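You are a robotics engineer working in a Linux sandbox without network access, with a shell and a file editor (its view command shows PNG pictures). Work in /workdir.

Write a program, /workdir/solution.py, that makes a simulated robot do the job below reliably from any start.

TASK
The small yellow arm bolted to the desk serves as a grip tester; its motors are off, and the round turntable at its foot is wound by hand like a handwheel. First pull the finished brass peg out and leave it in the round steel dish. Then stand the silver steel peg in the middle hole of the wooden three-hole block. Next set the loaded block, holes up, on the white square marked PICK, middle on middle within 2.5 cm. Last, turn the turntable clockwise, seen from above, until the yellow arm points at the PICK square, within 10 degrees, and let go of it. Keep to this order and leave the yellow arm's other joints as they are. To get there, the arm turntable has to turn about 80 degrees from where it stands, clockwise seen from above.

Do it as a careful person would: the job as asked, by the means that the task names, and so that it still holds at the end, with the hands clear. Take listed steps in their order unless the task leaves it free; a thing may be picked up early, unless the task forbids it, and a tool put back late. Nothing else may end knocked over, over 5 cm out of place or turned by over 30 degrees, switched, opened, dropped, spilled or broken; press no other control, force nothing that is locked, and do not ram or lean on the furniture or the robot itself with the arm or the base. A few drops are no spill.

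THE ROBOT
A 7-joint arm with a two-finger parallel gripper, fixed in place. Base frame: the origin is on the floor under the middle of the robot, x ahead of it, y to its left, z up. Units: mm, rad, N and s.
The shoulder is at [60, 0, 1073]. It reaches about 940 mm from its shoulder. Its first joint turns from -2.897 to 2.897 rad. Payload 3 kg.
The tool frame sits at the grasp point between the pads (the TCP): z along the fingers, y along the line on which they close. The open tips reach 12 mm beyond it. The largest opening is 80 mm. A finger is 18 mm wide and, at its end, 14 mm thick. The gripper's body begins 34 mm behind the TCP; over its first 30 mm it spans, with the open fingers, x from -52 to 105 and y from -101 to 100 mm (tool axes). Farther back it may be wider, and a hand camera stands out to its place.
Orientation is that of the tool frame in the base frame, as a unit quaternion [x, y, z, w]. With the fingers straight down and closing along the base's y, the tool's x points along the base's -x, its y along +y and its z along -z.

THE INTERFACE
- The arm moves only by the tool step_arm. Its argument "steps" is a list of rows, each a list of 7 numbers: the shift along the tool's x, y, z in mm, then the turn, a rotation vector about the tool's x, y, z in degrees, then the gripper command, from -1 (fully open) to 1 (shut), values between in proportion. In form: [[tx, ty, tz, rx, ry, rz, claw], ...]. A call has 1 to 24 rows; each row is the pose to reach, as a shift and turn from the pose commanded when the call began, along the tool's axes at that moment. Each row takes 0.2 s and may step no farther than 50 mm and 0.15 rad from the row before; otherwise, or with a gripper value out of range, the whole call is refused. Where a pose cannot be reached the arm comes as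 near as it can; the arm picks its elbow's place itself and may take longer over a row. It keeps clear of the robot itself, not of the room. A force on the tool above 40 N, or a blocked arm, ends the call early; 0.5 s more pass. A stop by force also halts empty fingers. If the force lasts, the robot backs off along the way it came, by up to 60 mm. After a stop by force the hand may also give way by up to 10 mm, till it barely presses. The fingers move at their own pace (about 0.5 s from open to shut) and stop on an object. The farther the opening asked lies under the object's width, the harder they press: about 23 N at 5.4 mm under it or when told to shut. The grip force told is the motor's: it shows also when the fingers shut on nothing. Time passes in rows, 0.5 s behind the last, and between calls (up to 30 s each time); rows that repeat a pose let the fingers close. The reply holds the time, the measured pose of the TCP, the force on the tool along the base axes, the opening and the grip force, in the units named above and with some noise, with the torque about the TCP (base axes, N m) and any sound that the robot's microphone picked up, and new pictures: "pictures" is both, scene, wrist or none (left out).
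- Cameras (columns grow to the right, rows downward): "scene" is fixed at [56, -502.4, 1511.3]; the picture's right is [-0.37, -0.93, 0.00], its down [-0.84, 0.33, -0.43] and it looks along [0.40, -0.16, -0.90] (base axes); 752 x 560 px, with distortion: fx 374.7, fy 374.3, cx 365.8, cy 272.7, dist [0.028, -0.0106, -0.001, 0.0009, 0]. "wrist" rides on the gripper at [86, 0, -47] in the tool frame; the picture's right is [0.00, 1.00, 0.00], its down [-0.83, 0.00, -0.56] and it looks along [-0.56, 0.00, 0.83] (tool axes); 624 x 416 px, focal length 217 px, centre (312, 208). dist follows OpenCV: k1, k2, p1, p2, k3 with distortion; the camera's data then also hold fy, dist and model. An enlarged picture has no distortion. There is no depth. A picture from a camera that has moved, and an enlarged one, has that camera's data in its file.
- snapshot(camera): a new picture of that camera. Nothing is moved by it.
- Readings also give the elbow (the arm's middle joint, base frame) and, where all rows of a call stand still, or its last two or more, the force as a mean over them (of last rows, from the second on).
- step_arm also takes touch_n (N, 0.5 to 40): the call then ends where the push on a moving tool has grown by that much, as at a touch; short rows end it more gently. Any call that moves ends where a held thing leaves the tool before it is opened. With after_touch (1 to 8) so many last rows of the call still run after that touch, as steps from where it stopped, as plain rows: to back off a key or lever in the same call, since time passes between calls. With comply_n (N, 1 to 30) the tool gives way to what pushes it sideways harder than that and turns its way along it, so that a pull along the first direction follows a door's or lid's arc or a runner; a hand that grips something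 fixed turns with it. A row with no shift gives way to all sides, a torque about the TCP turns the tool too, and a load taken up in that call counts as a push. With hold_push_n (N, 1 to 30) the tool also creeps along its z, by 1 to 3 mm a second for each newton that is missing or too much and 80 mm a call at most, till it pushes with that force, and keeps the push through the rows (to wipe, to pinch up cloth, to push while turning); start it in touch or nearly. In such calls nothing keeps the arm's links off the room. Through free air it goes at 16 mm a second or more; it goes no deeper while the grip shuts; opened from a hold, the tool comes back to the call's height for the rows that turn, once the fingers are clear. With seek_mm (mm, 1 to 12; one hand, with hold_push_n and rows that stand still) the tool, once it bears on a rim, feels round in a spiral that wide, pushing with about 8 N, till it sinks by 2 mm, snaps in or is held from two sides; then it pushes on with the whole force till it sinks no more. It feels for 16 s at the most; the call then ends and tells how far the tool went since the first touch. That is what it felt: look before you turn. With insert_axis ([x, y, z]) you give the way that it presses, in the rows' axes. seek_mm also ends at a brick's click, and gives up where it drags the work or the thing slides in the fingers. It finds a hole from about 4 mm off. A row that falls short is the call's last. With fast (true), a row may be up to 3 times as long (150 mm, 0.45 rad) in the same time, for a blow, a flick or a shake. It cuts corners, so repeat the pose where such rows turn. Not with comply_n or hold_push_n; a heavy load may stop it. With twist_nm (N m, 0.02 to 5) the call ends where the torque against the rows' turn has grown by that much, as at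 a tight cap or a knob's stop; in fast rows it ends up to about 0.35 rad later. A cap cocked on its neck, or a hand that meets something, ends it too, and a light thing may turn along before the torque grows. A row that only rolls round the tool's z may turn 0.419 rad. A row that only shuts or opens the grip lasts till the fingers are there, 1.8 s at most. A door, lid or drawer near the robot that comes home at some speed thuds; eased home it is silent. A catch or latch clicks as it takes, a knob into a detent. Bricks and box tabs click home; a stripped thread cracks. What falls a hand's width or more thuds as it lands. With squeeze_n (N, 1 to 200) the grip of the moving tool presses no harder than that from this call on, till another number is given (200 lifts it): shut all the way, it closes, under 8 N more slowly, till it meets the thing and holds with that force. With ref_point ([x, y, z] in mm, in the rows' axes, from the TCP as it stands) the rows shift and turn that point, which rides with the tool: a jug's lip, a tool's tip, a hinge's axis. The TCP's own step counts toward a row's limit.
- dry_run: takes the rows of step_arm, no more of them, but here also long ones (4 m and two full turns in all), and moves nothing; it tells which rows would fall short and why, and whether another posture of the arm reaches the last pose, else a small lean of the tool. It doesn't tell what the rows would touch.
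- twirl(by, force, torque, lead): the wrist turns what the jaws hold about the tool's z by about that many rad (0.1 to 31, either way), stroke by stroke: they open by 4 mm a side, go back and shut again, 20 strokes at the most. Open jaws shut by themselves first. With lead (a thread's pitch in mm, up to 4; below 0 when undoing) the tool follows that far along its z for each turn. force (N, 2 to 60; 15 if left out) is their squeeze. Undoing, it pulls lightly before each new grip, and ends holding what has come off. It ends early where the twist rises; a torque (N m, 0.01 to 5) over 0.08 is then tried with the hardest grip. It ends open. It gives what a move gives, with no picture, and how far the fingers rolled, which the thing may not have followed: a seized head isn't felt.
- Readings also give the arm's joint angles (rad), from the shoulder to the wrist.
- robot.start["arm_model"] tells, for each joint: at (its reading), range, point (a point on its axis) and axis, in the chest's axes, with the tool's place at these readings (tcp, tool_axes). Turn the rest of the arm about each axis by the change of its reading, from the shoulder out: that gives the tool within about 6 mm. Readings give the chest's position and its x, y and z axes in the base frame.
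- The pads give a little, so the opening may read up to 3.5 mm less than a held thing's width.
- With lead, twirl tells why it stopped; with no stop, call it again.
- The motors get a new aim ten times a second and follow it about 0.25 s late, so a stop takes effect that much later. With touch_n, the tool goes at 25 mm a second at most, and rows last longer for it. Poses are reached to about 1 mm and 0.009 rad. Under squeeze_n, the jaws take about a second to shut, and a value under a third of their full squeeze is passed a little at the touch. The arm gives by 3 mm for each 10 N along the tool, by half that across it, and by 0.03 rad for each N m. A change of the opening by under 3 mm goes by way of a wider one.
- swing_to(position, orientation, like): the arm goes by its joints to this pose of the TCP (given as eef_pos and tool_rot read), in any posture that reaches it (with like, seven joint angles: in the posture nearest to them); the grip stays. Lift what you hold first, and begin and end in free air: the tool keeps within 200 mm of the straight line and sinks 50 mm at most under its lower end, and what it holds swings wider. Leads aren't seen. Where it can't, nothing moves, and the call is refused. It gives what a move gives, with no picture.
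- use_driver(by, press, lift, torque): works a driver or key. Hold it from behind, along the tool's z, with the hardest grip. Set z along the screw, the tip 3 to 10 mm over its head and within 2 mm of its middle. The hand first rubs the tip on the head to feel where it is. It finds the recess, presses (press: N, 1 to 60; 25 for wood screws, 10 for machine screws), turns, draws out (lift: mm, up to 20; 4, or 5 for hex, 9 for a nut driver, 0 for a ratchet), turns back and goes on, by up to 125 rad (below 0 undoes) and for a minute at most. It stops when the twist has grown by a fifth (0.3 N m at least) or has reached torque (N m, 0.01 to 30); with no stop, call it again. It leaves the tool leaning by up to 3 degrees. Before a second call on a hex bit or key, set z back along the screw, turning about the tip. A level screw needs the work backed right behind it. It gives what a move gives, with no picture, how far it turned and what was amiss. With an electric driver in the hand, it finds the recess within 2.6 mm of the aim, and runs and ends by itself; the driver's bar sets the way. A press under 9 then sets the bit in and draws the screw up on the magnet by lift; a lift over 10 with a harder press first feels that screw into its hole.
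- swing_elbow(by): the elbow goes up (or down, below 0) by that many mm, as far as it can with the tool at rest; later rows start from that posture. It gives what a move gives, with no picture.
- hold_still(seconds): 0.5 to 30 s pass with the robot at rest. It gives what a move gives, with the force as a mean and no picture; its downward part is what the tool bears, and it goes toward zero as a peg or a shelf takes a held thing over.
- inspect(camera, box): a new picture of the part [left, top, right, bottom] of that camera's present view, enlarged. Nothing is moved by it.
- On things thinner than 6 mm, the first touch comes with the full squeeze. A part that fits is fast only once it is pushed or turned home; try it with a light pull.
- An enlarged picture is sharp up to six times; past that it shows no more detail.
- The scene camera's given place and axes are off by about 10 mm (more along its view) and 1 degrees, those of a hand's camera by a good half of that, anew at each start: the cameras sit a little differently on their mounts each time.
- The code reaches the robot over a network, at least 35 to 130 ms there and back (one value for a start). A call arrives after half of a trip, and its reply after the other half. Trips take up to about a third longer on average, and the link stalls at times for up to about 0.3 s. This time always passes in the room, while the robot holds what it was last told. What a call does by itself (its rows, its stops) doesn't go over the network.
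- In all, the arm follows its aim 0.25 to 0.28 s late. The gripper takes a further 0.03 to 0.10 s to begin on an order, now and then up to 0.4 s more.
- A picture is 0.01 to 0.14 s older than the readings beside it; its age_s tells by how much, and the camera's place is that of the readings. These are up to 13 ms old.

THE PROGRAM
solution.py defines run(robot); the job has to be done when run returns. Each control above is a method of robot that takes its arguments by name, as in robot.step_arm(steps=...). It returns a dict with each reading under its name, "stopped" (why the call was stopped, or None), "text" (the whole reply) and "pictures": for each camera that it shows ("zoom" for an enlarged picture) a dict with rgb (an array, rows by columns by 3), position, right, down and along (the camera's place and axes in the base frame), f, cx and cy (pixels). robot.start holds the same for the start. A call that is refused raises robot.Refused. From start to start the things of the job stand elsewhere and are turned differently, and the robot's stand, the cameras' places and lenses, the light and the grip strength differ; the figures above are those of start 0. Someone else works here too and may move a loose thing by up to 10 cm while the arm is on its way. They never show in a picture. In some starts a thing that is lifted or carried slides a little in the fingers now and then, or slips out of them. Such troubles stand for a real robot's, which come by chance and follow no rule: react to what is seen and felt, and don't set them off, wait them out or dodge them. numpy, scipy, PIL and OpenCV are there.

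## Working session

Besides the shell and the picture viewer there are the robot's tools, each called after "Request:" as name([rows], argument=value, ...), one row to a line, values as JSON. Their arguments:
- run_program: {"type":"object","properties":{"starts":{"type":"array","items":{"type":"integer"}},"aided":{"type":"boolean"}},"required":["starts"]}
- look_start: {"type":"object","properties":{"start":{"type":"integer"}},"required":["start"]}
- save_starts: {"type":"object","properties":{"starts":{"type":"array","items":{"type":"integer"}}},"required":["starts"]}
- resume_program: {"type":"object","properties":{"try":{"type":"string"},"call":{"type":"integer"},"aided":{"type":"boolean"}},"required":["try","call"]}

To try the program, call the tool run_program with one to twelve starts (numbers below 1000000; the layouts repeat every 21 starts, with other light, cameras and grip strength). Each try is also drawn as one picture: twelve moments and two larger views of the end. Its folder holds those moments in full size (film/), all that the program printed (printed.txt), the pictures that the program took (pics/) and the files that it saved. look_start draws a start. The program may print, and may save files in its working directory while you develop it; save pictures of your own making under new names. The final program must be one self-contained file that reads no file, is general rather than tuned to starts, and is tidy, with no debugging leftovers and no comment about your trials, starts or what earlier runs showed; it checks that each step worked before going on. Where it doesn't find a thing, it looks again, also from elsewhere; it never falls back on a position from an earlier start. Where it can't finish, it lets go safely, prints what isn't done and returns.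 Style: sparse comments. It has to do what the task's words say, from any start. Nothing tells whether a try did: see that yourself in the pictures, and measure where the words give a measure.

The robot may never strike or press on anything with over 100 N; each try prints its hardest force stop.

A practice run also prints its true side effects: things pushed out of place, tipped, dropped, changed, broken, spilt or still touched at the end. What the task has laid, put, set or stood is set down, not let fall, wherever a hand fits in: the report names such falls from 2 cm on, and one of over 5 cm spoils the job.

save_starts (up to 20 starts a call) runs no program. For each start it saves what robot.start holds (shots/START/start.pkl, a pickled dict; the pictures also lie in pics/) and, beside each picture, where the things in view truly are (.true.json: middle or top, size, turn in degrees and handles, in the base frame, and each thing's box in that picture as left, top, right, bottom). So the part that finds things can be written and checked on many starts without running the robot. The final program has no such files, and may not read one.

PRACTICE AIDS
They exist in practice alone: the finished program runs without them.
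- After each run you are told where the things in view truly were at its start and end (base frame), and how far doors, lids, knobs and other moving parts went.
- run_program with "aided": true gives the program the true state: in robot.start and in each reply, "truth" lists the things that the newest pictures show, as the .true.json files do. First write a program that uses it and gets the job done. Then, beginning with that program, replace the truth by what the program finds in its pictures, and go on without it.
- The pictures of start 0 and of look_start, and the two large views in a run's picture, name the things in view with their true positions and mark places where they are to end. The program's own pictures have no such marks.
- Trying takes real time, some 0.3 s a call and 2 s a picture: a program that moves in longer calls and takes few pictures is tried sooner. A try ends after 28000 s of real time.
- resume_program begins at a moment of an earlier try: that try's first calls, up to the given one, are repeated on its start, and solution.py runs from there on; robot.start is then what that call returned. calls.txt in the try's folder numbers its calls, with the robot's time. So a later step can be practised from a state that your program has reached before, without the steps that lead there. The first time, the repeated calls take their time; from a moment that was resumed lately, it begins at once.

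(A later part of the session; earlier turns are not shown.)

```bash
cd /workdir; cat dev/p2_things.py
```

```text
# ---------------------------------------------------------------- things

class Model:
    """What a thing looks like. `looks` is given about its middle with z up; `attitude` lays the thing that way."""

    def __init__(self, size, looks, edges, period, attitude=np.eye(3)):
        self.size, self.looks, self.edges, self.attitude = np.array(size, float), looks, edges, attitude
        self.period, self.height = period, np.abs(attitude[2]) @ self.size
        reach = np.hypot(*self.size[:2]) / 2
        self.yaws = np.arange(0, period, min(4.0 / reach, 15 * DEG)) if period else np.zeros(1)

    def search(self, views, centre, floor, span, count=1, within=None):
        spacing = np.clip(self.size[:2].min() / 12, 2.5, 4)
        return [Thing(self, place, yaw, score) for score, place, yaw in
                search(views, self.looks, at(centre, floor + self.height / 2), span, spacing, self.yaws, count, within)]


class Thing(Box):
    def __init__(self, model, place, yaw, score=1.0):
        super().__init__(place, model.size, rz(yaw) @ model.attitude)
        self.model, self.yaw, self.score = model, yaw, score

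    def likeness(self, view):
        return [value[0] for value in likeness([view], self.model.looks, self.centre[None], self.yaw)]

    def refined(self, views, freedom=(8, 8, 0, 0, 0, 0.2), reaches=(2.5, 2, 1.2)):
        """From a rough place to an exact one. The score tells how well the edges are borne out."""
        model, best = self.model, Thing(self.model, self.centre, self.yaw, 0.0)
        yaws = self.yaw + np.arange(-3, 4) * model.yaws[1] / 2 if model.period else model.yaws
        twists = (0, -0.2, 0.2) if model in UPRIGHT.values() else (0,)
        starts = [(place, yaw + twist) for score, place, yaw in search(views, model.looks, self.centre, 8, 1, yaws)
                  for twist in twists if score > 0.15]
        freedom = np.abs(np.reshape(freedom, (2, 3)) @ model.attitude).ravel()
        for place, yaw in starts + [(self.centre, self.yaw)]:
            (p, R), support = fit(views, model.edges, (place, rz(yaw) @ model.attitude), freedom, reaches)
            if support > best.score + 0.02:
                best = Thing(model, p, azimuth(R @ model.attitude[0]), support)
                best.R = R
        return best


def disc(radius, z):
    return np.vstack([ring((0, 0), radius * k / 3, z, 6 * k) for k in (1, 2, 3)])


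def circle(radius, z):
    points = ring((0, 0), radius, z, 48)
    return outline(np.vstack([points, points[:1]]), counts=(1, 1))


PEG_EDGES = box_edges(PEG - 0.4)


def peg_model(metal, lying):
    half, top = (PEG[2] / 2, PEG[0] / 2) if lying else (PEG[0] / 2, PEG[2] / 2)
    looks = [(metal, patch(half - 2, PEG[0] / 2 - 2, 5, top)), ("not " + metal, frame(half + 4, PEG[0] / 2 + 4, 6, top))]
    if lying:
        return Model(PEG, looks, PEG_EDGES, np.pi, turn([0, np.pi / 2, 0]))
    return Model(PEG, looks, PEG_EDGES[PEG_EDGES[:, :2, 2].min(1) > -15], np.pi / 2)


HOLES = np.array([[k * HOLE_PITCH, 0, BLOCK[2] / 2] for k in (0, -1, 1)])
PLATE = np.array([150.0, 150.0, 8.0])
UPRIGHT, LYING = ({metal: peg_model(metal, lying) for metal in ("brass", "steel")} for lying in (False, True))
MODELS = {
    "sticker": Model([STICKER, STICKER, 0], [("white", np.vstack([frame(27.5, 27.5, 9, 0), patch(5, 5, 10, 0)])),
                                             ("not white", frame(32.5, 32.5, 9, 0))], square(np.zeros(3), STICKER), np.pi / 2),
    "block": Model(BLOCK, [("wood", np.vstack([frame(72, 22, 12, 13), patch(25, 10, 50, 13)])), ("not wood", frame(80, 30, 12, 13)),
                           ("not wood", np.vstack([hole + patch(3, 3, 6, 0) for hole in HOLES]))],
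                   np.vstack([box_edges(BLOCK - 0.6)] + [square(hole, HOLE) for hole in HOLES]), np.pi),
    "dish": Model([2 * DISH_RADIUS, 2 * DISH_RADIUS, DISH_RIM - DESK],
                  [("steel", disc(54, 17)), ("not steel", ring((0, 0), 64, 17, 30))], circle(DISH_RADIUS, 17), 0),
    "stop button": Model([76, 76, 56], [("red", disc(16, 55)), ("not red", ring((0, 0), 27, 55, 12)),
                                        ("not desk", frame(31, 31, 8, 28))], None, np.pi / 2),
    "foot plate": Model(PLATE, [("yellow", patch(20, 20, 10, 90)), ("steel", frame(70, 70, 14, 4)), ("desk", frame(81, 81, 16, 4)),
                                ("not desk", disc(45, 4))], box_edges(PLATE), np.pi / 2),
}


def link(a, b, width, height):
    """A link of the yellow arm between two joints, given as (forward, up)."""
    a, b = np.array([a[0], 0, a[1]], float), np.array([b[0], 0, b[1]], float)
    return Box((a + b) / 2, [np.linalg.norm(b - a) + height * 0.7, width, height], turn([0, -azimuth((b - a)[::2]), 0]))


LINKS = [Box([0, 0, 862], [62, 72, 68]), link((0, 875), (86, 998), 62, 42), link((86, 998), (216, 998), 54, 36)]
CLAW = Box([218, 0, 945], [40, 75, 84])


def arm_heading(views, axis):
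    """Where the yellow arm points, and the share of its outline that the pictures show in yellow."""
    evidence = [view.open * (view.map("yellow") - np.maximum(view.map("desk"), view.map("steel"))) for view in views]

    def agreement(heading):
        masks = [view.cover([box.placed(at(axis, 0), rz(heading)) for box in LINKS]) for view in views]
        total = sum(image[mask].sum() for image, mask in zip(evidence, masks))
        return total, total / max(sum(view.open[mask].sum() for view, mask in zip(views, masks)), 1.0)

    heading = max(np.arange(0, 360, 4) * DEG, key=agreement)
    heading = max(heading + np.arange(-4, 4.1, 0.5) * DEG, key=agreement)
    return heading, agreement(heading)[1]


def in_hand(view, held, edges):
    """Where a held box sits on the tool by now, and how well the picture bears that out."""
    p, R = view.pose
    edges = edges @ held.R.T
    down = R.T @ -UP * [1, 0, 1]

    def trial(slide, pivot, freedom, reaches):
        swung = R @ turn([0, pivot, 0])
        pose, support = fit([view], edges, (p + swung @ (held.centre + slide * down), swung), freedom, reaches)
        return Box(pose[0], 2 * held.half, pose[1] @ held.R).seen_from(p, R), support

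    best = trial(0, 0, (0.5, 0.7, 0, 0, 0, 0), (1.5, 1.2))
    if best[1] < 0.93:
        for slide, pivot in itertools.product((0, 6, 12, 18, 24), (0, -0.15, 0.15, -0.35, 0.35)):
            other = trial(slide, pivot, (10, 0.7, 10, 0, 0.1, 0), (4, 2.5, 1.2))
            if other[1] > best[1] + 0.05:
                best = other
    return best
```

```bash
cd /workdir; cat dev/p3_bench.py
```

```text
# ---------------------------------------------------------------- the bench

# Views of the PICK square: heading from the robot's own, distance, slant.
WIDE_VIEWS = ((0, 470, 28), (-80, 450, 30), (90, 440, 30))
NEAR_VIEWS = ((180, 180, 30), (90, 180, 30), (0, 180, 30))
LOOSE = ("block", "dish", "brass", "steel")


class Eye:
    def __init__(self, robot, arm):
        self.robot, self.arm, self.lens = robot, arm, Lens()
        self.wide = View(robot.start["pictures"]["wrist"], self.lens, arm.pose)
        self.blur = 6.0

    def snapshot(self):
        self.arm.rest()
        self.wide = View(self.robot.snapshot(camera="wrist")["pictures"]["wrist"], self.lens, self.arm.pose)
        return self.wide

    def zoom(self, *boxes):
        self.arm.rest()
        corners = [box.grown(14).seen_from(*self.arm.pose).placed(*self.wide.pose).corners() for box in boxes]
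        size = np.array(self.wide.open.shape[::-1])
        pixels = self.wide.project(np.vstack(corners)).clip(0, size)
        half = size / 2 * np.clip((np.ptp(pixels, axis=0) / size).max(), 1 / 6, 1)
        middle = ((pixels.min(0) + pixels.max(0)) / 2).clip(half, size - half)
        reply = self.robot.inspect(camera="wrist", box=[int(round(v)) for v in (*(middle - half), *(middle + half))])
        return View(reply["pictures"]["zoom"], self.lens, self.arm.pose)


def crowding(gap):
    return 4 * max(0, 14 - gap) + 20 * max(0, 4 - gap)


class Bench:
    """Where things are on the desk, and how the hand gets about among them."""

    def __init__(self, robot):
        self.arm = Arm(robot)
        self.eye = Eye(robot, self.arm)
        self.things, self.guesses, self.clutter = {}, {}, np.zeros((0, 3))
        self.holding = self.held = self.pick = self.desk = self.heading = None
        self.surveys, self.failures = 0, []

    # Room

    def load(self):
        return [self.held] if self.holding else []

    def yellow_arm(self):
        foot = at(self.things["foot plate"].centre, 0), rz(self.heading)
        return [box.placed(*foot) for box in LINKS + [CLAW]]

    def outlines(self):
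        knobs = [Box(at(thing.centre, KNOB_TOP - 14), [42, 42, 28]) for name, thing in self.things.items() if name == "stop button"]
        return [thing for name, thing in self.things.items() if name != self.holding] + knobs

    def obstacles(self, *skip):
        points = [self.clutter]
        for name, thing in self.things.items():
            if name in skip or name == self.holding or (self.holding == "block" and self.hole_of(name) is not None):
                continue
            if name == "dish":
                points += [ring(thing.centre, DISH_RADIUS - 6 * k, DISH_RIM - 14 * k) for k in range(3)]
            elif name == "stop button":
                points += [thing.surface()] + [ring(thing.centre, radius, KNOB_TOP - drop, 24) for radius, drop in
                                               ((7, 0), (KNOB_RADIUS, 0), (KNOB_RADIUS, 14))]
            else:
                points.append(thing.surface(10 if name == "foot plate" else 6))
        if self.heading is not None:
            points += [box.grown(5).surface(12) for box in self.yellow_arm()]
            points += [ring(self.things["foot plate"].centre, 56, DESK + z) for z in (20, 36, 52, 66)]
        return np.vstack(points)

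    def hole_of(self, name):
        """Which hole a peg stands in; 0 is the middle one."""
        peg, block = self.things.get(name), self.things.get("block")
        if peg is None or block is None or peg.model is not UPRIGHT.get(name):
            return None
        return next((k for k, hole in enumerate(HOLES) if apart(block.centre + block.R @ hole, peg.centre) < 12), None)

    def route(self, goal):
        """The lowest way to a pose that keeps the hand and its load off everything."""
        start, points = self.arm.aim, self.obstacles()
        boxes = HAND + fingers(self.arm.width) + fingers(40 * (1 - self.arm.claw)) * (not self.holding) + self.load()
        sag = [Box(box.centre - 12 * goal[1][2], 2 * box.half, box.R) for box in self.load()]
        middle = blend(start, goal, [0.5])[0]
        side = np.cross(UP, goal[0] - start[0]) / max(apart(goal[0], start[0]), 1e-6)
        ways = sorted(itertools.product((0, 10, 20, 35, 50, 70, 100, 140, 200, 280), (0, -70, 70, -140, 140, -220, 220)),
                      key=lambda way: way[0] + 0.2 * abs(way[1]))
        ends = [clearance(pose, boxes, points) - 1 for pose in (start, goal)]
        if ends[1] < 2:
            return None
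        for margin in (10 if self.holding else 20, 6, 2):
            for rise, detour in ways:
                z = max(start[0][2], goal[0][2]) + rise
                via = [(at(start[0], z), start[1]), (at(middle[0] + detour * side, z), middle[1]), (at(goal[0], z), goal[1])]
                across = chain(via, 20, 0.15)
                if margin > 2 and not all(within_reach(*pose) for pose in across[:-1]):
                    continue
                if all(clearance(pose, boxes + sag, points) >= margin for pose in via + across) and all(
                        clearance(pose, boxes, points) >= min(margin, least)
                        for least, end, top in zip(ends, (start, goal), via[::2]) for pose in between(end, top, 20)):
                    return [pose for pose, last in zip(via, [start] + via) if not same(pose, last)] + [goal] * (not same(goal, via[2]))
        return None

    def choose(self, options, hover=0.0):
        """The cheapest of the (cost, pose, ...) options that the arm can get to from `hover` above."""
        def cost(option):
            failed = sum(np.linalg.norm(option[1][0] - p) < 8 and np.linalg.norm(turn_of(option[1][1].T @ R)) < 0.15
                         for p, R in self.failures)
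            return option[0] + 3 * swing_between(self.arm.pose, option[1]) + 25 * failed

        for option in sorted(options, key=cost)[:12]:
            way = self.route(raised(option[1], hover))
            if way is not None and self.arm.can_follow(*way, option[1]):
                return option
        raise Retry("no way to get there")

    def travel(self, goal):
        way = self.route(goal)
        if way is None:
            raise Retry("no way to get there")
        self.arm.go(*way, goal, step=30 if self.holding else 45)

    # Looking

    def past_hand(self, view):
        return view.without([box.placed(*view.pose) for box in fingers(self.arm.width) + HAND[:1] + self.load()], self.eye.blur)

    def sticker_in(self, guess):
        view = self.past_hand(self.eye.zoom(guess.grown(12)))
        found = MODELS["sticker"].search([view], guess.centre, DESK, 24)
        return view, (found or [guess])[0].refined([view], (10, 10, 20, 0.1, 0.1, 0.2))

    def find_pick(self):
        arm, first = self.arm, azimuth(self.arm.p - SHOULDER)
        arm.set_opening(80)
        views, bearing, tried = [], first, []
        while len(tried) < 9:
            pose = at(SHOULDER + rz(bearing) @ [470, 0, 0], 1130), tool(bearing, -10 * DEG)
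            self.circle_to(pose) if tried else arm.swing(pose)
            tried.append(bearing)
            views.append(self.past_hand(self.eye.snapshot()))
            self.eye.lens.balance(views)
            for guess in MODELS["sticker"].search(views[-1:], arm.p, DESK, 700, 4):
                view, sticker = self.sticker_in(guess)
                if sticker.score > 0.6 and read_word(view, (sticker.centre, sticker.R)) == "PICK":
                    return sticker
            desk = desk_outline(views, arm.p)
            toward = azimuth(desk.centre - SHOULDER) if desk else first
            bearing = min((b for b in np.arange(-150, 151, 10) * DEG if min(abs(b - t) for t in tried) > 28 * DEG),
                          key=lambda b: abs(b - toward), default=first)
        raise GiveUp("the PICK square cannot be found")

    def circle_to(self, pose):
        bearings = np.linspace(azimuth(self.arm.p - SHOULDER), azimuth(pose[0] - SHOULDER), 6)[1:-1]
        far = abs(bearings[-1] - bearings[0]) > 0.3
        self.arm.go(*[(at(SHOULDER + rz(b) @ [470, 0, 0], 1130), tool(b, -10 * DEG)) for b in bearings if far], pose)

    def view_of_pick(self, heading, distance, slant):
        return looking_at(self.pick.centre, azimuth(self.pick.centre - SHOULDER) + heading * DEG, distance, slant * DEG)

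    def begin(self):
        """Finds the PICK square, sets the camera right by it and takes stock of the desk."""
        self.pick, sightings, views = self.find_pick(), [], []

        def sight():
            view, sticker = self.sticker_in(Thing(MODELS["sticker"], at(self.pick.centre, DESK), azimuth(self.pick.R[:, 0])))
            if sticker.score > 0.6:
                sightings.append(Sighting(view, sticker, azimuth(self.pick.R[:, 0])))
                self.pick, miss = calibrate(self.eye.lens, sightings)
                if miss > 0.6 and len(sightings) > 2:
                    self.pick, miss = calibrate(self.eye.lens, sightings[:-1])
                    sightings.pop()

        for viewpoint in WIDE_VIEWS:
            self.circle_to(self.view_of_pick(*viewpoint)) if not views else self.arm.go(self.view_of_pick(*viewpoint))
            views.append(self.eye.snapshot())
            sight()
        self.eye.lens.balance(views)
        self.take_stock(views)
        for viewpoint in NEAR_VIEWS:
            if self.visit(self.view_of_pick(*viewpoint)):
                sight()
        self.eye.blur = 2.5
        self.things.clear()
        self.take_stock(views)

    def visit(self, pose):
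        way = within_reach(*pose) and clearance(pose, HAND + fingers(80) + self.load(), self.obstacles()) > 10 and self.route(pose)
        if not way or not self.arm.can_follow(*way):
            return False
        self.arm.go(*way, step=30 if self.holding else 45)
        return True

    def survey(self):
        """Looks at the desk from three sides, other ones each time, and finds everything anew."""
        self.surveys += 1
        shift = (0, 25, -20, 45)[self.surveys % 4]
        if not self.holding:
            self.arm.set_opening(80)
        views = [self.eye.snapshot() for heading, distance, slant in WIDE_VIEWS
                 if any(self.visit(self.view_of_pick(heading + s, distance, slant)) for s in (shift, 0))]
        self.take_stock(views or [self.eye.snapshot()])

    def take_stock(self, pictures):
        views = [self.past_hand(view) for view in pictures]
        self.desk = self.desk or desk_outline(views, self.pick.centre)
        if "foot plate" not in self.things:
            plates = MODELS["foot plate"].search(views, self.pick.centre, DESK, 480, 3, self.desk)
            if not plates:
                return
            self.things["foot plate"] = max((plate.refined(views, reaches=(6, 4, 2.5)) for plate in plates), key=lambda p: p.score)
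        self.heading = arm_heading(views, self.things["foot plate"].centre)[0]
        views = [view.without(self.yellow_arm(), 4) for view in views]
        for name in ("stop button",) + LOOSE:
            if name != self.holding:
                self.guesses[name] = self.find(name, views, self.pick.centre, 480)
                self.things.update({name: guess for guess in self.guesses[name][:1]})
        cells = grid(self.pick.centre, 520, 520, 5, DESK + 14)
        views = [view.without(self.outlines(), 3) for view in views]
        (bare, seen), white = share(views, "desk", cells), share(views, "white", cells)[0]
        taken = (seen - bare - white > 0.66 * seen) & (self.desk.grown(-20).distance(cells) < 0)
        self.clutter = cells[ndimage.binary_opening(taken, np.ones((2, 2)))] + 11 * UP

    def find(self, name, views, centre, span):
        """The likeliest places of a thing, best first."""
        if name in MODELS:
            return [thing for thing in MODELS[name].search(views, centre, DESK, span, 2, self.desk.grown(30)) if thing.score > 0.3]
        supports = [(self.things[key], floor) for key, floor in (("block", BLOCK_TOP), ("dish", DISH_FLOOR), ("foot plate", DESK + PLATE[2]))
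                    if key in self.things and key != self.holding and (name == "brass" or key == "block")]
        others = [thing for key, thing in self.things.items() if key not in ("brass", "steel", self.holding)]
        found = [thing for model in (UPRIGHT[name], LYING[name]) for thing in model.search(views, centre, DESK, span, 4, self.desk)
                 if all(other.distance(at(thing.centre, other.centre[2])) > -2 for other in others)]
        for support, floor in supports:
            if apart(support.centre, centre) < span + 75:
                room = Box(support.centre, 2 * support.half + [0, 0, 200], support.R)
                found += LYING[name].search(views, support.centre, floor, 75, 1, room)
                if floor == DISH_FLOOR:
                    found += UPRIGHT[name].search(views, support.centre, floor, 45, 1)
                if floor == BLOCK_TOP:
                    for hole in support.centre + HOLES @ support.R.T:
                        found += [Thing(thing.model, at(hole, thing.centre[2]), support.yaw, thing.score + 0.1)
                                  for thing in UPRIGHT[name].search(views, hole, floor - HOLE_DEPTH, 5)]
        return sorted((thing for thing in found if thing.score > 0.3), key=lambda thing: -thing.score)[:4]

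    def glance(self):
        """Takes a picture and follows whatever it shows to have been moved."""
        view = self.past_hand(self.eye.snapshot())
        for name in LOOSE:
            thing = self.things.get(name)
            if thing is None or name == self.holding or (self.holding == "block" and self.hole_of(name) is not None):
                continue
            taller = [other for other in self.outlines() if other is not thing and other.top() > thing.top() - 2]
            score, shown = thing.likeness(view.without(taller, 2))
            if score < 0.3 and (shown > 0.6 or name in MODELS):
                found = self.find(name, [view], thing.centre, 130)
                if found and found[0].score > (0.55 if name in MODELS else 0.68) and apart(found[0].centre, thing.centre) > 4:
                    self.things[name] = found[0]

    def measure(self, name, view=None):
        """Measures a thing from where the hand is; False if the picture does not bear it out."""
        thing = self.things[name]
        pegs = [self.things[key] for key in ("brass", "steel") if name in MODELS and key in self.things and key != self.holding]
        view = self.past_hand(view or self.eye.zoom(thing)).without(pegs, 2)
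        found = thing.refined([view])
        score, shown = found.likeness(view)
        if name in MODELS:
            sure = found.score > 0.45
        else:
            sure = found.score > 0.55 and found.score + score > 1.1
        if sure:
            self.things[name] = found
        return sure

    def viewpoints(self, thing):
        points, options = self.obstacles(), []
        target = at(thing.centre, thing.centre[2] + thing.model.height / 4)
        distance = 190 + 0.2 * thing.model.size.max() + 30 * bool(self.holding)
        others = points[np.linalg.norm((points - thing.centre)[:, :2], axis=1) > thing.half[:2].max() + 8]
        for heading, slant in itertools.product(thing.yaw + np.arange(8) * np.pi / 4, (26, 40)):
            pose = looking_at(target, heading, distance, slant * DEG)
            if within_reach(*pose):
                sight = np.linspace(target, pose[0] + pose[1] @ CAMERA, 14)[1:]
                line_of_sight = np.linalg.norm(others[:, None] - sight, axis=2).min(initial=99)
                gap = clearance(pose, HAND + fingers(80) + self.load(), points)
                if gap > 15:
                    options.append((crowding(gap - 15) + 2 * max(0, 25 - line_of_sight) + (slant - 26) / 2, pose))
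        return options

    def examine(self, name):
        """A close look at a thing. Where it is not, the desk is searched again."""
        if not self.holding:
            self.arm.set_opening(80)
        for attempt in range(3):
            guesses = [self.things[name]] if name in self.things else []
            guesses += [guess for guess in self.guesses.pop(name, []) if guess is not guesses[0]]
            for guess in guesses[:3]:
                self.things[name] = guess
                for _ in range(2):
                    pose = self.choose(self.viewpoints(self.things[name]))[1]
                    self.travel(pose)
                    self.glance()
                    if self.measure(name):
                        return self.things[name]
                    self.failures.append(pose)
            if name in LOOSE:
                self.things.pop(name, None)
            self.survey()
        raise GiveUp(f"the {NAMES[name]} cannot be found")
```

```bash
cd /workdir; cat dev/p4_job.py; cat dev/tail.py; cat dev/build.sh
```

```text
# ---------------------------------------------------------------- the job

NAMES = {"brass": "brass peg", "steel": "steel peg", "block": "block", "dish": "dish", "foot plate": "turntable"}


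def levelled(pose, held, axis):
    """The tool's orientation after the least turn that makes this axis of the held box vertical."""
    direction = pose[1] @ held.R[:, axis]
    direction = direction * np.sign(direction[2])
    normal = np.cross(direction, UP)
    return turn(normal * np.arctan2(np.linalg.norm(normal), direction[2]) / max(np.linalg.norm(normal), 1e-9)) @ pose[1]


def resting(held, R, spot, floor):
    """The tool pose that has the held box's middle over the spot and its lowest corner on the floor."""
    box = held.placed(np.zeros(3), R)
    return at(spot - box.centre, floor - box.foot()), R


class Job(Bench):
    def room(self, pose, opening, points):
        boxes = HAND + fingers(opening)
        return min([clearance(pose, HAND, points)] + [clearance(raised(pose, h), boxes, points, False) for h in (0, 15, 35)])

    def feel_load(self, view=None):
        """Checks that the load is still there, and notes how it sits in the fingers."""
        if self.arm.width < 2 * self.held.half[1] - 5:
            raise Retry(f"the {NAMES[self.holding]} has left the fingers")
        view = view or self.eye.zoom(self.held.placed(*self.arm.pose).grown(8))
        held, support = in_hand(view, self.held, MODELS["block"].edges if self.holding == "block" else PEG_EDGES)
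        if support > 0.45:
            self.held = held

    def take(self, name, grasps):
        """Picks up a thing that has just been examined. `grasps` gives (cost, pose, opening) options for it as it stands."""
        arm, thing = self.arm, self.things[name]
        for _ in range(4):
            hover = 62 if name == "block" else 34
            _, pose, opening = self.choose(grasps(thing, self.obstacles(name)), hover)
            arm.set_opening(opening)
            self.travel((pose[0] + hover * UP, tool(tilt_and_heading(*pose)[1])))
            self.glance()
            planned, thing = thing, self.things[name] if self.measure(name) else self.examine(name)
            twist = wrap(thing.yaw - planned.yaw, thing.model.period)
            if apart(arm.p, pose[0]) < 5 and apart(thing.centre, planned.centre) < 6 and thing.model is planned.model and abs(twist) < 0.3:
                break
        else:
            raise Retry(f"the {NAMES[name]} does not stay put")
        pose = thing.centre + rz(twist) @ (pose[0] - planned.centre), rz(twist) @ pose[1]
        above = raised(pose, 26 if name == "block" else hover)
        arm.go(above, step=20)
        arm.settle(above, 0.6, 2)
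        self.failures.append(pose)
        if arm.feel((pose[0][2] - arm.p[2]) * UP, 4, 5):
            raise Retry(f"the fingers met something on the way to the {NAMES[name]}")
        arm.grip(0)
        if abs(arm.width - 2 * thing.half[1] + 0.5) > 3.5:
            raise Retry(f"the fingers did not get hold of the {NAMES[name]}")
        self.failures.pop()
        held = thing.seen_from(*arm.pose)
        square_on = np.cross(held.R[:, np.abs(held.R[1]).argmax()], [0, 1, 0]) * np.sign(held.R[1, np.abs(held.R[1]).argmax()])
        self.holding, self.held = name, Box(held.centre * [1, 0, 1], 2 * held.half, turn(square_on) @ held.R)
        arm.go(raised(arm.aim, HOLE_DEPTH + 16 if self.hole_of(name) is not None else 22), step=8)
        self.feel_load()

    def bring(self, target, places, hover):
        """Carries the load over its place, looks again, and returns the option (cost, pose, ...) that sets it down."""
        for _ in range(5):
            planned, held = self.things.get(target), self.held
            option = self.choose(places(self.obstacles()), hover)
            self.travel(raised(option[1], hover))
            self.feel_load()
            self.glance()
            if target and not self.measure(target):
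                self.examine(target)
            elif np.abs(held.corners() - self.held.corners()).max() < 5 and (not target or (
                    apart(planned.centre, self.things[target].centre) < 6 and
                    abs(wrap(planned.yaw - self.things[target].yaw, planned.model.period or 0.1)) < 0.15)):
                return option
        raise Retry("the place to set down at does not stay put")

    def put(self, pose, opening):
        """Lowers the load till it touches, lets go and rises."""
        arm = self.arm
        arm.go(raised(pose, min(10, arm.p[2] - pose[0][2])), step=10)
        if not arm.feel((pose[0][2] - 10 - arm.p[2]) * UP, 3, 2):
            raise Retry(f"the {NAMES[self.holding]} found nothing to rest on")
        if arm.p[2] > pose[0][2] + 8:
            self.failures.append(pose)
            raise Retry(f"the {NAMES[self.holding]} met something on the way down")
        self.let_go(opening)

    def let_go(self, opening):
        arm, name = self.arm, self.holding
        box = self.held.placed(*arm.pose)
        if name == "block":
            before = self.things["block"]
            after = Thing(before.model, at(box.centre, before.centre[2]), azimuth(box.R[:, 0]))
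            for peg in ("brass", "steel"):
                if self.hole_of(peg) is not None:
                    self.things[peg] = Thing(UPRIGHT[peg], at(after.centre + after.R @ HOLES[self.hole_of(peg)],
                                                              self.things[peg].centre[2]), after.yaw)
            self.things[name] = after
        elif abs(box.R[2, 2]) > 0.97:
            self.things[name] = Thing(UPRIGHT[name], box.centre, azimuth(box.R[:, 0]))
        else:
            self.things[name] = Thing(LYING[name], at(box.centre, box.foot() + PEG[0] / 2), azimuth(box.R[:, 2]))
        self.guesses.pop(name, None)
        arm.grip(opening)
        self.holding = None
        top = max(self.things[key].top() for key in (name, "steel") if key in self.things and
                  apart(self.things[key].centre, box.centre) < 80)
        back = -arm.R[:, 2] * 30 if arm.R[2, 2] > -0.6 else np.zeros(3)
        arm.go((arm.aim[0] + back, arm.aim[1]), (at(arm.aim[0] + back, max(top + 30, arm.p[2] + 30)), arm.aim[1]), step=15)

    def peg_grasps(self, leans):
        def grasps(peg, points):
            if peg.model.height == PEG[2]:
                poses = [(abs(lean - leans[0]) * 1.5, (peg.centre + (20 if lean else 14) * UP, tool(peg.yaw + k * np.pi / 2, lean * DEG)))
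                         for k in range(4) for lean in leans]
            else:
                poses = [(abs(shift), (peg.centre + rz(peg.yaw) @ [shift, 0, 0] + 8 * UP, tool(peg.yaw + k * np.pi)))
                         for k in range(2) for shift in (0, -12, 12, -20, 20)]
            return [(cost + crowding(self.room(pose, opening, points)) + (32 - opening), pose, opening)
                    for cost, pose in poses for opening in (32, 24) if within_reach(*pose)]
        return grasps

    def set_down(self, axis=None):
        """Leaves the load on a free spot of the desk nearby, with this axis of it upright."""
        opening = 2 * self.held.half[1] + 16

        def places(points):
            upright = axis if axis is not None else 2 if self.holding == "block" else np.abs(self.arm.R[2] @ self.held.R).argmax()
            level, options = levelled(self.arm.pose, self.held, upright), []
            spots = grid(self.arm.p, 200, 200, 25, DESK).reshape(-1, 3)
            free = np.array([np.linalg.norm(points[:, :2] - spot[:2], axis=1).min() for spot in spots])
            costs = 0.05 * np.linalg.norm(spots - self.arm.p, axis=1) + np.maximum(0, self.held.half.max() + 45 - free)
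            costs += 999 * (self.desk.grown(-90).distance(spots) > 0) + 30 * (np.linalg.norm(spots - self.pick.centre, axis=1) < 110)
            for index, heading in itertools.product(np.argsort(costs)[:10], np.arange(12) * np.pi / 6):
                pose = resting(self.held, rz(heading) @ level, spots[index], DESK)
                if within_reach(*pose):
                    gap = min(self.room(pose, opening, points), clearance(pose, [self.held], points, False))
                    options.append((costs[index] + crowding(gap), pose))
            return options

        self.put(self.bring(None, places, 24)[1], opening)

    # The brass peg

    def brass_in_dish(self):
        brass, dish = self.things.get("brass"), self.things.get("dish")
        return brass is not None and dish is not None and apart(brass.centre, dish.centre) < DISH_RADIUS - 12

    def move_brass(self):
        def places(points):
            options = []
            for heading, lean in itertools.product(np.arange(24) * np.pi / 12, (-28, -20, -10, 0, 15, 30)):
                pose = resting(self.held, tool(heading, lean * DEG), self.things["dish"].centre, DISH_FLOOR)
                box = self.held.placed(*pose)
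                fall = 0 if abs(box.R[2, 2]) > 0.995 else box.centre[2] - DISH_FLOOR - PEG[0] / 2
                if within_reach(*pose) and fall < 19:
                    options.append((crowding(self.room(pose, 26, points)) + 3 * max(0, fall - 12) + 30 * (fall == 0), pose))
            return options

        if "dish" not in self.things:
            self.examine("dish")
        self.examine("brass")
        self.take("brass", self.peg_grasps((36, 30, 20)))
        self.put(self.bring("dish", places, 42)[1], 26)
        self.examine("brass")

    # The steel peg

    def steel_in_block(self):
        return self.hole_of("steel") == 0

    def stand_steel_up(self):
        def grasps(peg, points):
            poses = [(abs(lean - 18) + (18 - shift), (peg.centre - rz(heading) @ [shift, 0, 0] + 8.5 * UP, tool(heading, lean * DEG)))
                     for heading in (peg.yaw, peg.yaw + np.pi) for lean in (24, 18, 12) for shift in (18, 14)]
            return [(cost + crowding(self.room(pose, opening, points)) + (32 - opening), pose, opening)
                    for cost, pose in poses for opening in (32, 24) if within_reach(*pose)]

        self.take("steel", grasps)
        self.set_down(2)

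    def over_hole(self, R):
        """The pose nearest to R that has the peg upright and square, its foot at the mouth of the middle hole."""
        block = self.things["block"]
        R = levelled((None, R), self.held, 2)
        R = rz(wrap(block.yaw - azimuth(R @ self.held.R[:, 0]), np.pi / 2)) @ R
        return resting(self.held, R, block.centre, BLOCK_TOP)

    def move_steel(self):
        def places(points):
            poses = [self.over_hole(rz(k * np.pi / 2) @ self.arm.R) for k in range(4)]
            return [(crowding(self.room(raised(pose, -HOLE_DEPTH), 30, points)), pose) for pose in poses if within_reach(*pose)]

        arm = self.arm
        if "block" not in self.things:
            self.examine("block")
        if self.examine("steel").model is LYING["steel"]:
            return self.stand_steel_up()
        self.take("steel", self.peg_grasps((0,)))
        pose = self.bring("block", places, 24)[1]
        for attempt in range(5):
            arm.go(raised(self.over_hole(pose[1]), 8), step=10)
            view = self.eye.zoom(self.things["block"], self.held.placed(*arm.pose))
            self.feel_load(view)
            if not self.measure("block", view):
                raise Retry("the block is not where it was")
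            pose = self.over_hole(pose[1])
            arm.settle(raised(pose, 4), 0.3)
            if not arm.feel((pose[0][2] - 9 - arm.p[2]) * UP, 3, 1.5):
                break
            self.held = Box(self.held.centre + (pose[0][2] - arm.p[2]) * arm.R[2], PEG, self.held.R)
        else:
            raise Retry("the steel peg does not find the hole")
        arm.feel((pose[0][2] - HOLE_DEPTH - 6 - arm.p[2]) * UP, 4, 2)
        self.let_go(30)
        block = self.things["block"]
        self.things["steel"] = Thing(UPRIGHT["steel"], at(block.centre, BLOCK_TOP - HOLE_DEPTH + PEG[2] / 2), block.yaw)
        self.examine("steel")

    # The block

    def block_on_pick(self):
        return "block" in self.things and apart(self.things["block"].centre, self.pick.centre) < 12

    def move_block(self):
        def grasps(block, points):
            options = []
            for heading, shift, opening in itertools.product((block.yaw, block.yaw + np.pi), (38, 44, 52, 62, -38), (72, 66, 60)):
                pose = at(block.centre + rz(heading) @ [shift, 0, 0], DESK + 17), tool(heading)
                if within_reach(*pose):
                    options.append((crowding(self.room(pose, opening, points)) + (72 - opening + abs(shift)) / 2, pose, opening))
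            return options

        def places(points):
            level, options = levelled(self.arm.pose, self.held, 2), []
            for heading in np.arange(24) * np.pi / 12:
                pose = resting(self.held, rz(heading) @ level, self.pick.centre, DESK)
                if within_reach(*pose):
                    gap = min(self.room(pose, 66, points), clearance(pose, [self.held], points, False))
                    options.append((crowding(gap) + 7 * abs(wrap(heading)), pose))
            return options

        self.examine("block")
        self.take("block", grasps)
        self.put(self.bring(None, places, 20)[1], 66)
        self.examine("block")
        if not self.measure("steel"):
            self.examine("steel")

    # The turntable

    def aim_error(self):
        """How far the yellow arm has still to turn clockwise."""
        return wrap(self.heading - azimuth(self.pick.centre - self.things["foot plate"].centre))

    def arm_at_pick(self):
        return self.heading is not None and abs(self.aim_error()) < 7 * DEG

    def stroke(self, angle, lead=0.0, off=0.0):
        """The pose in which the shut fingers bear on the turntable's near cheek, `angle` short of the goal.

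        `lead` takes them off its edge, `off` away from its side."""
        axis = at(self.things["foot plate"].centre, 0)
        away = azimuth(axis - self.pick.centre)
        yaw, spin, depth = (np.interp(angle / DEG, (2, 25, 45, 60, 80), values) for values in (
            (-47, -44, -37, -28, -12), (158, 162, 173, 180, 180), (5, 3.5, 2, 1, 0)))
        R = tool(away + yaw * DEG, 76 * DEG) @ rz(spin * DEG)
        return axis + rz(away + np.pi + angle) @ [32 + lead, -34 - off, DESK + 86 + off / 3] - R @ [0, -14, depth], R

    def way_in(self, angle):
        """From above the desk to the turntable's side, behind the yellow arm."""
        axis = at(self.things["foot plate"].centre, 0)
        away = azimuth(axis - self.pick.centre)
        behind = rz(away + 0.75 * (angle - 80 * DEG))
        yaw = away + np.interp(angle / DEG, (2, 80), (-50, -26)) * DEG
        return [(axis + behind @ [-265, 10, DESK + 205], tool(yaw, 0.3) @ rz(np.pi)),
                (axis + behind @ [-190, 40, DESK + 170], tool(yaw, 0.9) @ rz(np.pi)), self.stroke(angle, 8, 45)]

    def wind(self):
        arm = self.arm
        if self.heading is None:
            raise Retry("the turntable has not been seen")
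        angle = self.aim_error()
        if not 0 < angle < 100 * DEG:
            raise GiveUp("the yellow arm does not stand where it can be wound from")
        way = self.way_in(angle)
        arm.set_opening(0)
        self.travel(way[0])
        arm.go(*way[1:])
        if not self.measure("foot plate"):
            arm.go(*way[1::-1])
            del self.things["foot plate"]
            self.heading = None
            raise Retry("the turntable is not where it seemed")
        if not arm.feel(self.stroke(angle, 8)[0] - arm.p, 5, 5):
            for angle in np.r_[np.arange(angle + 4 * DEG, 5 * DEG, -6 * DEG), 2 * DEG, 2 * DEG]:
                if not arm.step(between(arm.aim, arm.offset(self.stroke(angle)), 2.5, 0.05)) or np.linalg.norm(arm.force) > 30:
                    break
            arm.step(between(arm.aim, (arm.p + self.stroke(angle, 8)[0] - self.stroke(angle)[0], arm.R), 3))
        self.heading += angle - self.aim_error()
        arm.go(self.stroke(angle, 8, 45), step=10)
        arm.go(*self.way_in(angle)[1::-1])
        self.survey()

    # The whole

    def steps(self):
        return [("the brass peg is not in the dish", self.brass_in_dish, self.move_brass),
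                ("the steel peg is not in the middle hole", self.steel_in_block, self.move_steel),
                ("the block is not on the PICK square", self.block_on_pick, self.move_block),
                ("the yellow arm does not point at the PICK square", self.arm_at_pick, self.wind)]

    def free_hand(self):
        arm = self.arm
        if self.holding and arm.width > 2 * self.held.half[1] - 5:
            arm.step(between(arm.aim, raised(arm.aim, 15), 8))
            return self.set_down()
        self.things.pop(self.holding, None)
        self.holding = None
        arm.grip(min(80, max(arm.width + 14, 40 * (1 - arm.claw))))
        arm.step(between(arm.aim, raised(arm.aim, max(0, DESK + 110 - arm.p[2])), 15))

    def do(self):
        self.begin()
        troubled = False
        for _ in range(20):
            try:
                if troubled:
                    self.free_hand()
                    self.survey()
                troubled = False
                step = next((act for _, done, act in self.steps() if not done()), None)
                if step is None:
                    return
                step()
            except Retry as trouble:
                print(f"Looking again: {trouble}.")
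                troubled = True
        raise GiveUp("too many attempts")


def run(robot):
    job = Job(robot)
    try:
        job.do()
        print("Done.")
    except (GiveUp, Retry, robot.Refused) as trouble:
        print(f"Stopped: {trouble}.")
        try:
            job.free_hand()
        except (GiveUp, Retry, robot.Refused):
            job.arm.feel(-150 * UP, 3)
            job.arm.grip(80)
            job.arm.step(between(job.arm.aim, raised(job.arm.aim, 80), 15))
        print("Not done: " + "; ".join(text for text, done, _ in job.steps() if not done()) + ".")


# ======== DEV TAIL
import json, time, traceback
LIMIT=400
LOG=open('log.jsonl','w')
np.set_printoptions(precision=1,suppress=True,linewidth=200)
def log(*a):
    LOG.write(json.dumps(['note','[%d] '%SPY.n+' '.join(str(np.round(x,2)) if isinstance(x,float) else str(x) for x in a)])+'\n'); LOG.flush()
TN={'brass':'brass peg','steel':'steel peg','block':'peg block','dish':'steel parts dish','foot plate':'arm turntable','stop button':'emergency stop knob'}
class Spy:
    def __init__(s,r):
        s.r=r; s.start=r.start; s.Refused=r.Refused; s.T={}; s.n=0; s.take(r.start)
    def take(s,o):
        for t in o.get('truth',[]):
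            if t['name']!='test cube':
                old=s.T.get(t['name'])
                s.T[t['name']]=t
                if old and 'centre' in t and t['name'] in('brass peg','steel peg','peg block','steel parts dish') and 'JOB' in globals():
                    h=TN.get(JOB.holding)
                    if np.abs(np.array(t['centre'])-old['centre']).max()>2 and t['name']!=h and not(h=='peg block' and t['name']=='steel peg'): log('MOVED',t['name'],old['centre'],'->',t['centre'],t['yaw'],t['tilt'])
    def __getattr__(s,name):
        def f(**kw):
            if s.n>LIMIT: raise RuntimeError('dev call limit')
            o=getattr(s.r,name)(**kw); s.n+=1
            s.take(o)
            LOG.write(json.dumps([name,s.n,{k:(v if k!='steps' else v[-1]) for k,v in kw.items()},{k:v for k,v in o.items() if k not in('pictures','truth')},{k:v for k,v in s.T.items() if k in list(TN.values())+['pick sticker']}])+'\n'); LOG.flush()
            if o.get('stopped') and 'touch_n' not in kw: log('STOPPED',o['stopped'],o['contact_force'])
            return o
        return f
def err(name,t):
    T=SPY.T.get(TN[name])
    if T is None or t is None: return str(None if t is None else t.centre)
    d=t.centre-T['centre']
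    return '%s err %s yaw %.1f sc %.2f'%('lying' if t.model in LYING.values() else '',d[:3 if name in('brass','steel') else 2],wrap(t.yaw/DEG-T.get('yaw',0),(t.model.period or 1e-6)/DEG) if 'yaw' in T else 0,t.score)
def after(name,fn):
    old=getattr(Job,name)
    def f(self,*a,**k):
        t=time.time(); r=old(self,*a,**k); fn(self,r,time.time()-t,*a); return r
    setattr(Job,name,f)
def before(name):
    old=getattr(Job,name)
    def f(self,*a,**k):
        log('>>',name,*[x for x in a if isinstance(x,str)])
        try: return old(self,*a,**k)
        except Exception as e:
            if not getattr(e,'told',0): log('!!',name,repr(e)); e.told=1
            raise
    setattr(Job,name,f)
for n in('move_brass','move_steel','move_block','wind','survey','set_down','free_hand','stand_steel_up'): before(n)
def stock(j,r,t,*a):
    log('stock %.1fs'%t,'clutter',len(j.clutter),'theta',j.aim_error()/DEG,SPY.T.get('arm turntable',{}).get('now'),'pick',j.pick.centre-SPY.T.get('pick sticker',{}).get('top',0),'mount',j.eye.lens.mount[:3])
    for n,x in j.things.items(): log('    ',n,err(n,x),[round(float(g.score),2) for g in j.guesses.get(n,[])])
    json.dump(dict(clutter=j.clutter.tolist(),obst=j.obstacles().tolist()),open('stock%d.json'%SPY.n,'w'))
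after('take_stock',stock)
_ref=Thing.refined; _lik=Thing.likeness; LAST={}
def ref(s,*a,**k): LAST['t']=r=_ref(s,*a,**k); return r
def lik(s,*a): LAST['l']=r=_lik(s,*a); return r
Thing.refined=ref; Thing.likeness=lik
after('measure',lambda j,r,t,n,*a:log('  measure',n,r,err(n,LAST['t']),'col %.2f shown %.2f'%tuple(LAST['l'])))
_gl=Job.glance
def gl(j):
    old=dict(j.things); _gl(j)
    for n in old:
        if j.things[n] is not old[n]: log('  GLANCE moved',n,old[n].centre,'->',j.things[n].centre,err(n,j.things[n]))
Job.glance=gl
def fl(j,r,t,*a):
    T=SPY.T.get(TN[j.holding]); w=j.held.placed(*j.arm.pose)
    log('  held',j.held.centre,'tilt %.1f'%np.degrees(np.arccos(min(1,abs(w.R[2,2])))),*(('true',(T['centre']-j.arm.p)@j.arm.R,T['tilt']) if T else ()))
after('feel_load',fl)
after('choose',lambda j,r,t,*a:log('  choose %.1fs cost %.0f of %d'%(t,r[0],len(a[0])),r[1][0],'head %.0f tilt %.0f'%(tilt_and_heading(*r[1])[1]/DEG,np.linalg.norm(tilt_and_heading(*r[1])[0])/DEG),*r[2:]) if len(a)>1 or r[0]>20 else None)
_feel=Arm.feel
def feel(self,shift,*a):
    p=self.p; r=_feel(self,shift,*a); log('  feel',r,shift,'went',self.p-p,'z',self.p[2]); return r
Arm.feel=feel
_run,_Job=run,Job
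class Job(_Job):
    def __init__(s,r):
        global JOB
        super().__init__(r); JOB=s
def run(robot):
    global SPY
    SPY=Spy(robot)
    try: _run(SPY)
    except Exception: traceback.print_exc(); log(traceback.format_exc()); print(traceback.format_exc())
    log('END',JOB.arm.p,SPY.T.get('arm turntable',{}).get('now'))
#!/bin/bash
cd /workdir/dev; cat p1_motion.py p2_core.py p2_things.py p3_bench.py p4_job.py > /workdir/solution.py
[ "$1" = dev ] && cat tail.py >> /workdir/solution.py
python3 -m py_compile /workdir/solution.py && wc -l /workdir/solution.py
```

```bash
cd /workdir/dev; for f in h.py t15.py mkheld.py notes.py show.py trace.py panda.py t13.py; do echo "=== $f"; cat $f; done; ls ../runs ../shots; nproc
```

```text
=== h.py
import sys,time; sys.path.insert(0,'dev')
from data import *
from sheet import sheet
import os
for part in os.environ.get('PARTS','p1_motion p2_core p2_things').split(): exec(open(f'dev/{part}.py').read())
np.set_printoptions(precision=2,suppress=True,linewidth=200)
def pose_of(e): r=e['reading']; return np.array(r['eef_pos']),Rotation.from_quat(r['tool_rot']).as_matrix()
def mk(e,lens,m=3):
    v=View(pic(e['file']),lens,pose_of(e))
    return v if m is None else v.without([b.placed(*v.pose) for b in fingers(e['reading']['grip_width'])+HAND[:1]],m)
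def tr(e,n):
    t=e['truth'][n]; return np.array(t.get('centre',t.get('top')),float),t.get('yaw',0)*DEG
def draw(view,edges,pose,im=None,col=(0,255,0)):
    if im is None: im=np.ascontiguousarray((np.exp(view.logs)-4).clip(0,255).astype(np.uint8)[...,::-1]); im[view.open<.5]//=2
    p,R=pose; ends=edges[:,:2]@R.T+p; s=view.place()[0]-ends.mean(1); f=np.einsum('nkd,nd->nk',edges[:,2:]@R.T,s).max(1)>0
    for a,b in view.project(ends[f]): cv2.line(im,tuple((a*16).clip(-9e4,9e4).astype(int)),tuple(((a*.4+b*.6)*16).clip(-9e4,9e4).astype(int)),col,1,cv2.LINE_AA,4)
    return im
def prep(d,verbose=False,n=4):
    L=load(d); lens=Lens(); W=[e for e in L if e['kind']=='wrist']
    views=[mk(e,lens,6) for e in W[:n+1]]; lens.balance(views); S=[]
    for e,v in zip(W[1:n+1],views[1:]):
        z=mk(L[L.index(e)+1],lens,6); K=tr(e,'pick sticker')[0]
        f=MODELS['sticker'].search([z],K,DESK,20)
        b=f[0].refined([z],(10,10,20,.1,.1,.2)); word=read_word(z,(b.centre,b.R))
        S.append(Sighting(z,b,0.)); st,miss=calibrate(lens,S)
        if verbose: print('   ',round(f[0].score,2),b.centre-K,round(b.score,2),word,'->',st.centre-K,round(miss,2),lens.mount[:3],lens.mount[3:]/DEG)
    return L,lens,views
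def prep2(d):
    """for runs of the real job"""
    L=load(d); lens=Lens(); W=[e for e in L if e['kind']=='wrist']; K=tr(L[-1],'pick sticker')[0]
    notes=[json.loads(l)[1] for l in open(d+'/log.jsonl') if l.startswith('["note')]
    ends=[int(n[1:n.index(']')]) for n in notes if '] stock' in n]
    wide=[e for e in W if e['call']<=ends[0]][-3:]
    views=[mk(e,lens,None) for e in wide]; lens.balance(views); S=[]
    for e in L:
        if e['kind']=='zoom' and wide[0]['call']<e['call']<=ends[1]:
            z=mk(e,lens,6); b=MODELS['sticker'].search([z],K,DESK,24)[0].refined([z],(10,10,20,.1,.1,.2)); S.append(Sighting(z,b,0.)); st,miss=calibrate(lens,S)
    return L,lens,views,st,ends
=== t15.py
exec(open('dev/h.py').read())
import pickle
H=pickle.load(open('/tmp/held.pkl','rb'))
def view_of(h):
    lens=Lens(); lens.mount,lens.offset,lens.desk=h['mount'],h['offset'],h['desk']; return mk(h['e'],lens,None)
if __name__=='__main__':
  ims=[]
  for f,h in H.items():
    v=view_of(h); p,R=v.pose; Rp=R@turn([0,h['pitch'],0]); pose,s=fit([v],PEG_EDGES,(p+R@h['centre'],Rp),(.7,.7,.7,0,.01,0),(1.5,1.2))
    t=trace(v,PEG_EDGES,pose,1.2); miss=((v.project(t['middle']@pose[1].T+pose[0])*t['across']).sum(1)-t['level'])/t['unit']
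    print(f[5:],h['name'][:5],h['centre'],round(h['pitch']/DEG),'d',(pose[0]-p)@R-h['centre'],round(s,2),len(miss),'rms %.2f'%np.sqrt(np.mean(miss**2)))
    if h['name'][0]=='s':
        im=draw(v,PEG_EDGES,pose); ims.append(im[40:330,230:440] if 0 else im)
  sheet(ims[:12],'/tmp/a.png',4,400)
=== mkheld.py
exec(open('dev/h.py').read())
import pickle
out=pickle.load(open('/tmp/held.pkl','rb')) if os.path.exists('/tmp/held.pkl') else {}
for d in sys.argv[1:]:
    L,lens,views,st,_=prep2(d)
    notes=[json.loads(l)[1] for l in open(d+'/log.jsonl') if l.startswith('["note')]
    calls={int(n[1:n.index(']')]) for n in notes if '  held' in n}
    for e in L:
        if e['call'] in calls and e['kind']=='zoom' and e['reading']['grip_width']<20:
            p,R=pose_of(e); n=min(('brass peg','steel peg'),key=lambda n:np.linalg.norm(p-tr(e,n)[0])); t=e['truth'][n]
            c=(tr(e,n)[0]-p)@R; tilt=t['tilt']*DEG
            # the peg's axis lies in the tool's x-z plane
            best=min((abs(np.arccos(abs((R@turn([0,a,0]))[2,2]))-min(tilt,np.pi-tilt))+.02*abs(wrap(a-np.arctan2(c[0],c[2]),np.pi)),a) for a in np.arange(-90,90,.5)*DEG)[1]
            out[e['file']]=dict(e=e,mount=lens.mount,offset=lens.offset,desk=lens.desk,name=n,centre=c*[1,0,1],pitch=best)
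pickle.dump(out,open('/tmp/held.pkl','wb')); print(len(out))
=== notes.py
import sys,json
for d in sys.argv[1:]:
    print('==',d)
    for l in open(d+'/log.jsonl'):
        r=json.loads(l)
        if r[0]=='note': print(r[1][:230])
=== show.py
import sys; sys.path.insert(0,'dev')
from data import *; from sheet import sheet
d=sys.argv[1]; L=load(d); fs=[]
for a in sys.argv[4:]:
    lo,hi=(a.split('-')+[a])[:2]; fs+=[e['file'] for e in L if int(lo)<=e['call']<=int(hi)]
print(len(fs)); sheet(fs,'/tmp/a.png',int(sys.argv[2]),int(sys.argv[3]))
=== trace.py
import sys,json,numpy as np
from scipy.spatial.transform import Rotation as Rot
d=sys.argv[1]; name=sys.argv[2]; a,b=int(sys.argv[3]),int(sys.argv[4]); n=0
for l in open(d+'/log.jsonl'):
    r=json.loads(l)
    if r[0]=='note':
        if a<=n<=b: print('   #',r[1][:150])
        continue
    n=r[1]
    if not a<=n<=b or r[0]=='dry_run': continue
    o=r[3]; t=r[4].get(name,{})
    print(n,r[0][:5],r[2] if r[0]=='step_arm' else '',o.get('clock'),o.get('eef_pos'),o.get('grip_width'),o.get('gripper_force'),o.get('contact_force'),o.get('stopped'),'|',t.get('centre'),t.get('yaw'),t.get('tilt'),[k for k in o if k not in('stopped','text','clock','eef_pos','tool_rot','contact_force','ft_torque','grip_width','gripper_force','joint angles','elbow','chest position','chest axes')])
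=== panda.py
import numpy as np
from scipy.spatial.transform import Rotation as Rot
DH=[(0,0,0),(0,0,-90),(0,316,90),(82.5,0,90),(-82.5,384,-90),(0,0,90),(88,0,90)]
LO=np.array([-2.862,-1.728,-2.862,0.105,-2.862,-0.576,-3.648]);HI=np.array([2.862,1.728,2.862,3.037,2.862,3.124,2.077])
def frames(qq,sh=(60,0,1073)):
    q=[qq[0],qq[1],qq[2],-qq[3],qq[4],np.pi-qq[5],qq[6]+np.pi/4]
    T=np.eye(4);T[:3,3]=sh;F=[]
    for (a,d,al),t in zip(DH,q):
        ca,sa=np.cos(np.radians(al)),np.sin(np.radians(al));ct,st=np.cos(t),np.sin(t)
        T=T@np.array([[ct,-st,0,a],[st*ca,ct*ca,-sa,-d*sa],[st*sa,ct*sa,ca,d*ca],[0,0,0,1]]);F.append(T)
    E=np.eye(4);E[:3,:3]=Rot.from_euler('z',135,degrees=True).as_matrix();E[2,3]=207
    F.append(T@E);return F
if __name__=='__main__':
    import pickle
    for s in (0,2,3,15,16):
        d=pickle.load(open(f'shots/{s}/start.pkl','rb'));F=frames(d['arm_model']['at']);print(np.round(F[-1][:3,3]-d['eef_pos'],1),np.round(Rot.from_matrix(F[-1][:3,:3]).as_quat(),3),np.round(F[3][:3,3]-d['elbow']))
    import json,cv2
    from scipy.optimize import least_squares
    obs=[]
    for s in range(21):
        d=pickle.load(open(f'shots/{s}/start.pkl','rb'));t=json.load(open(f'shots/{s}/pics/000_scene.true.json'))
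        T={x['name']:x for x in t['things']}
        if 'box' in T['arm turntable']: obs.append((d['pictures']['scene'],T['arm turntable'],T['pick sticker']['yaw']))
    print(len(obs))
    def box(c,P):
        d=P-c['position'];x=d@c['right']/(d@c['along']);y=d@c['down']/(d@c['along']);r=x*x+y*y;k=1+c['dist'][0]*r+c['dist'][1]*r*r
        u=c['cx']+c['f']*x*k;v=c['cy']+c['fy']*y*k;return np.array([u.min(),v.min(),u.max(),v.max()])
    for rot in (0,80):
        def res(x):
            r=[]
            for c,t,yaw in obs:
                P=np.array([[a*x[0],b*x[1],z*x[2]] for a in(-1,1) for b in(-1,1) for z in(-1,1)])@Rot.from_euler('z',yaw+270+rot,degrees=True).as_matrix().T+t['centre']
                e=box(c,P)-t['box']; r+=[e[2]-e[0],e[3]-e[1]]
            return r
        o=least_squares(res,[45,45,32]);print(rot,o.x,np.std(o.fun))
=== t13.py
import os; os.environ['PARTS']='p1_motion p2_core p2_things p3_bench p4_job'
exec(open('dev/h.py').read())
class A: width=80; claw=-1
j=Job.__new__(Job); j.arm=A(); j.holding=None; j.clutter=np.zeros((0,3)); j.pick=Box([670,80,760],[60,60,0])
j.things={'foot plate':Thing(MODELS['foot plate'],[900,80,764],0.),'stop button':Thing(MODELS['stop button'],[640,330,788],0.),'dish':Thing(MODELS['dish'],[758,325,777],0.),'steel':Thing(UPRIGHT['steel'],[670,80,796],0.),'block':Thing(MODELS['block'],[670,80,773],np.pi/2)}
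for th in (90,80,60,40,20,10,2):
    j.heading=np.pi+th*DEG; P=j.obstacles(); w=j.way_in(th*DEG); B=HAND+fingers(0)
    print(th,[round(min(clearance(q,B,P) for q in between(a,b,10))) for a,b in zip(w,w[1:]+[j.stroke(th*DEG,8)])],round(clearance(w[0],B,P)),[within_reach(*q) for q in w],[round(tilt_and_heading(*q)[1]/DEG) for q in w],
      'hand',round(clearance(j.stroke(th*DEG),HAND,P)),round(clearance(j.stroke(th*DEG,8,45),HAND,P)))
for d in []:
    L,lens,views=prep(d); K=tr(L[-1],'pick sticker')[0]; D=azimuth(tr(L[-1],'arm turntable')[0]-K)
    for t in MODELS['stop button'].search(views[1:4],K,DESK,480,2): print(d,(t.centre-tr(L[-1],'emergency stop knob')[0])[:2],round(wrap(t.yaw-D,np.pi/2)/DEG),round(t.score,2))
../runs:
003_start13
003_start3
004_start3
005_start3
006_start16
006_start5
007_start0
008_start1
008_start2
008_start4
008_start5
008_start7
008_start8
009_start29
009_start4
010_start1
011_start1
012_start4
012_start5
012_start8

../shots:
0
1
10
11
12
13
14
15
16
17
18
19
2
20
3
4
5
6
7
8
9
2
```

```bash
cd /workdir; ls runs/012; ls runs/012/*/ | head -30; python3 dev/notes.py runs/012/* 2>/dev/null | head -150
```

```text
== runs/012/*ls: cannot access 'runs/012': No such file or directory
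ls: cannot access 'runs/012/*/': No such file or directory
```

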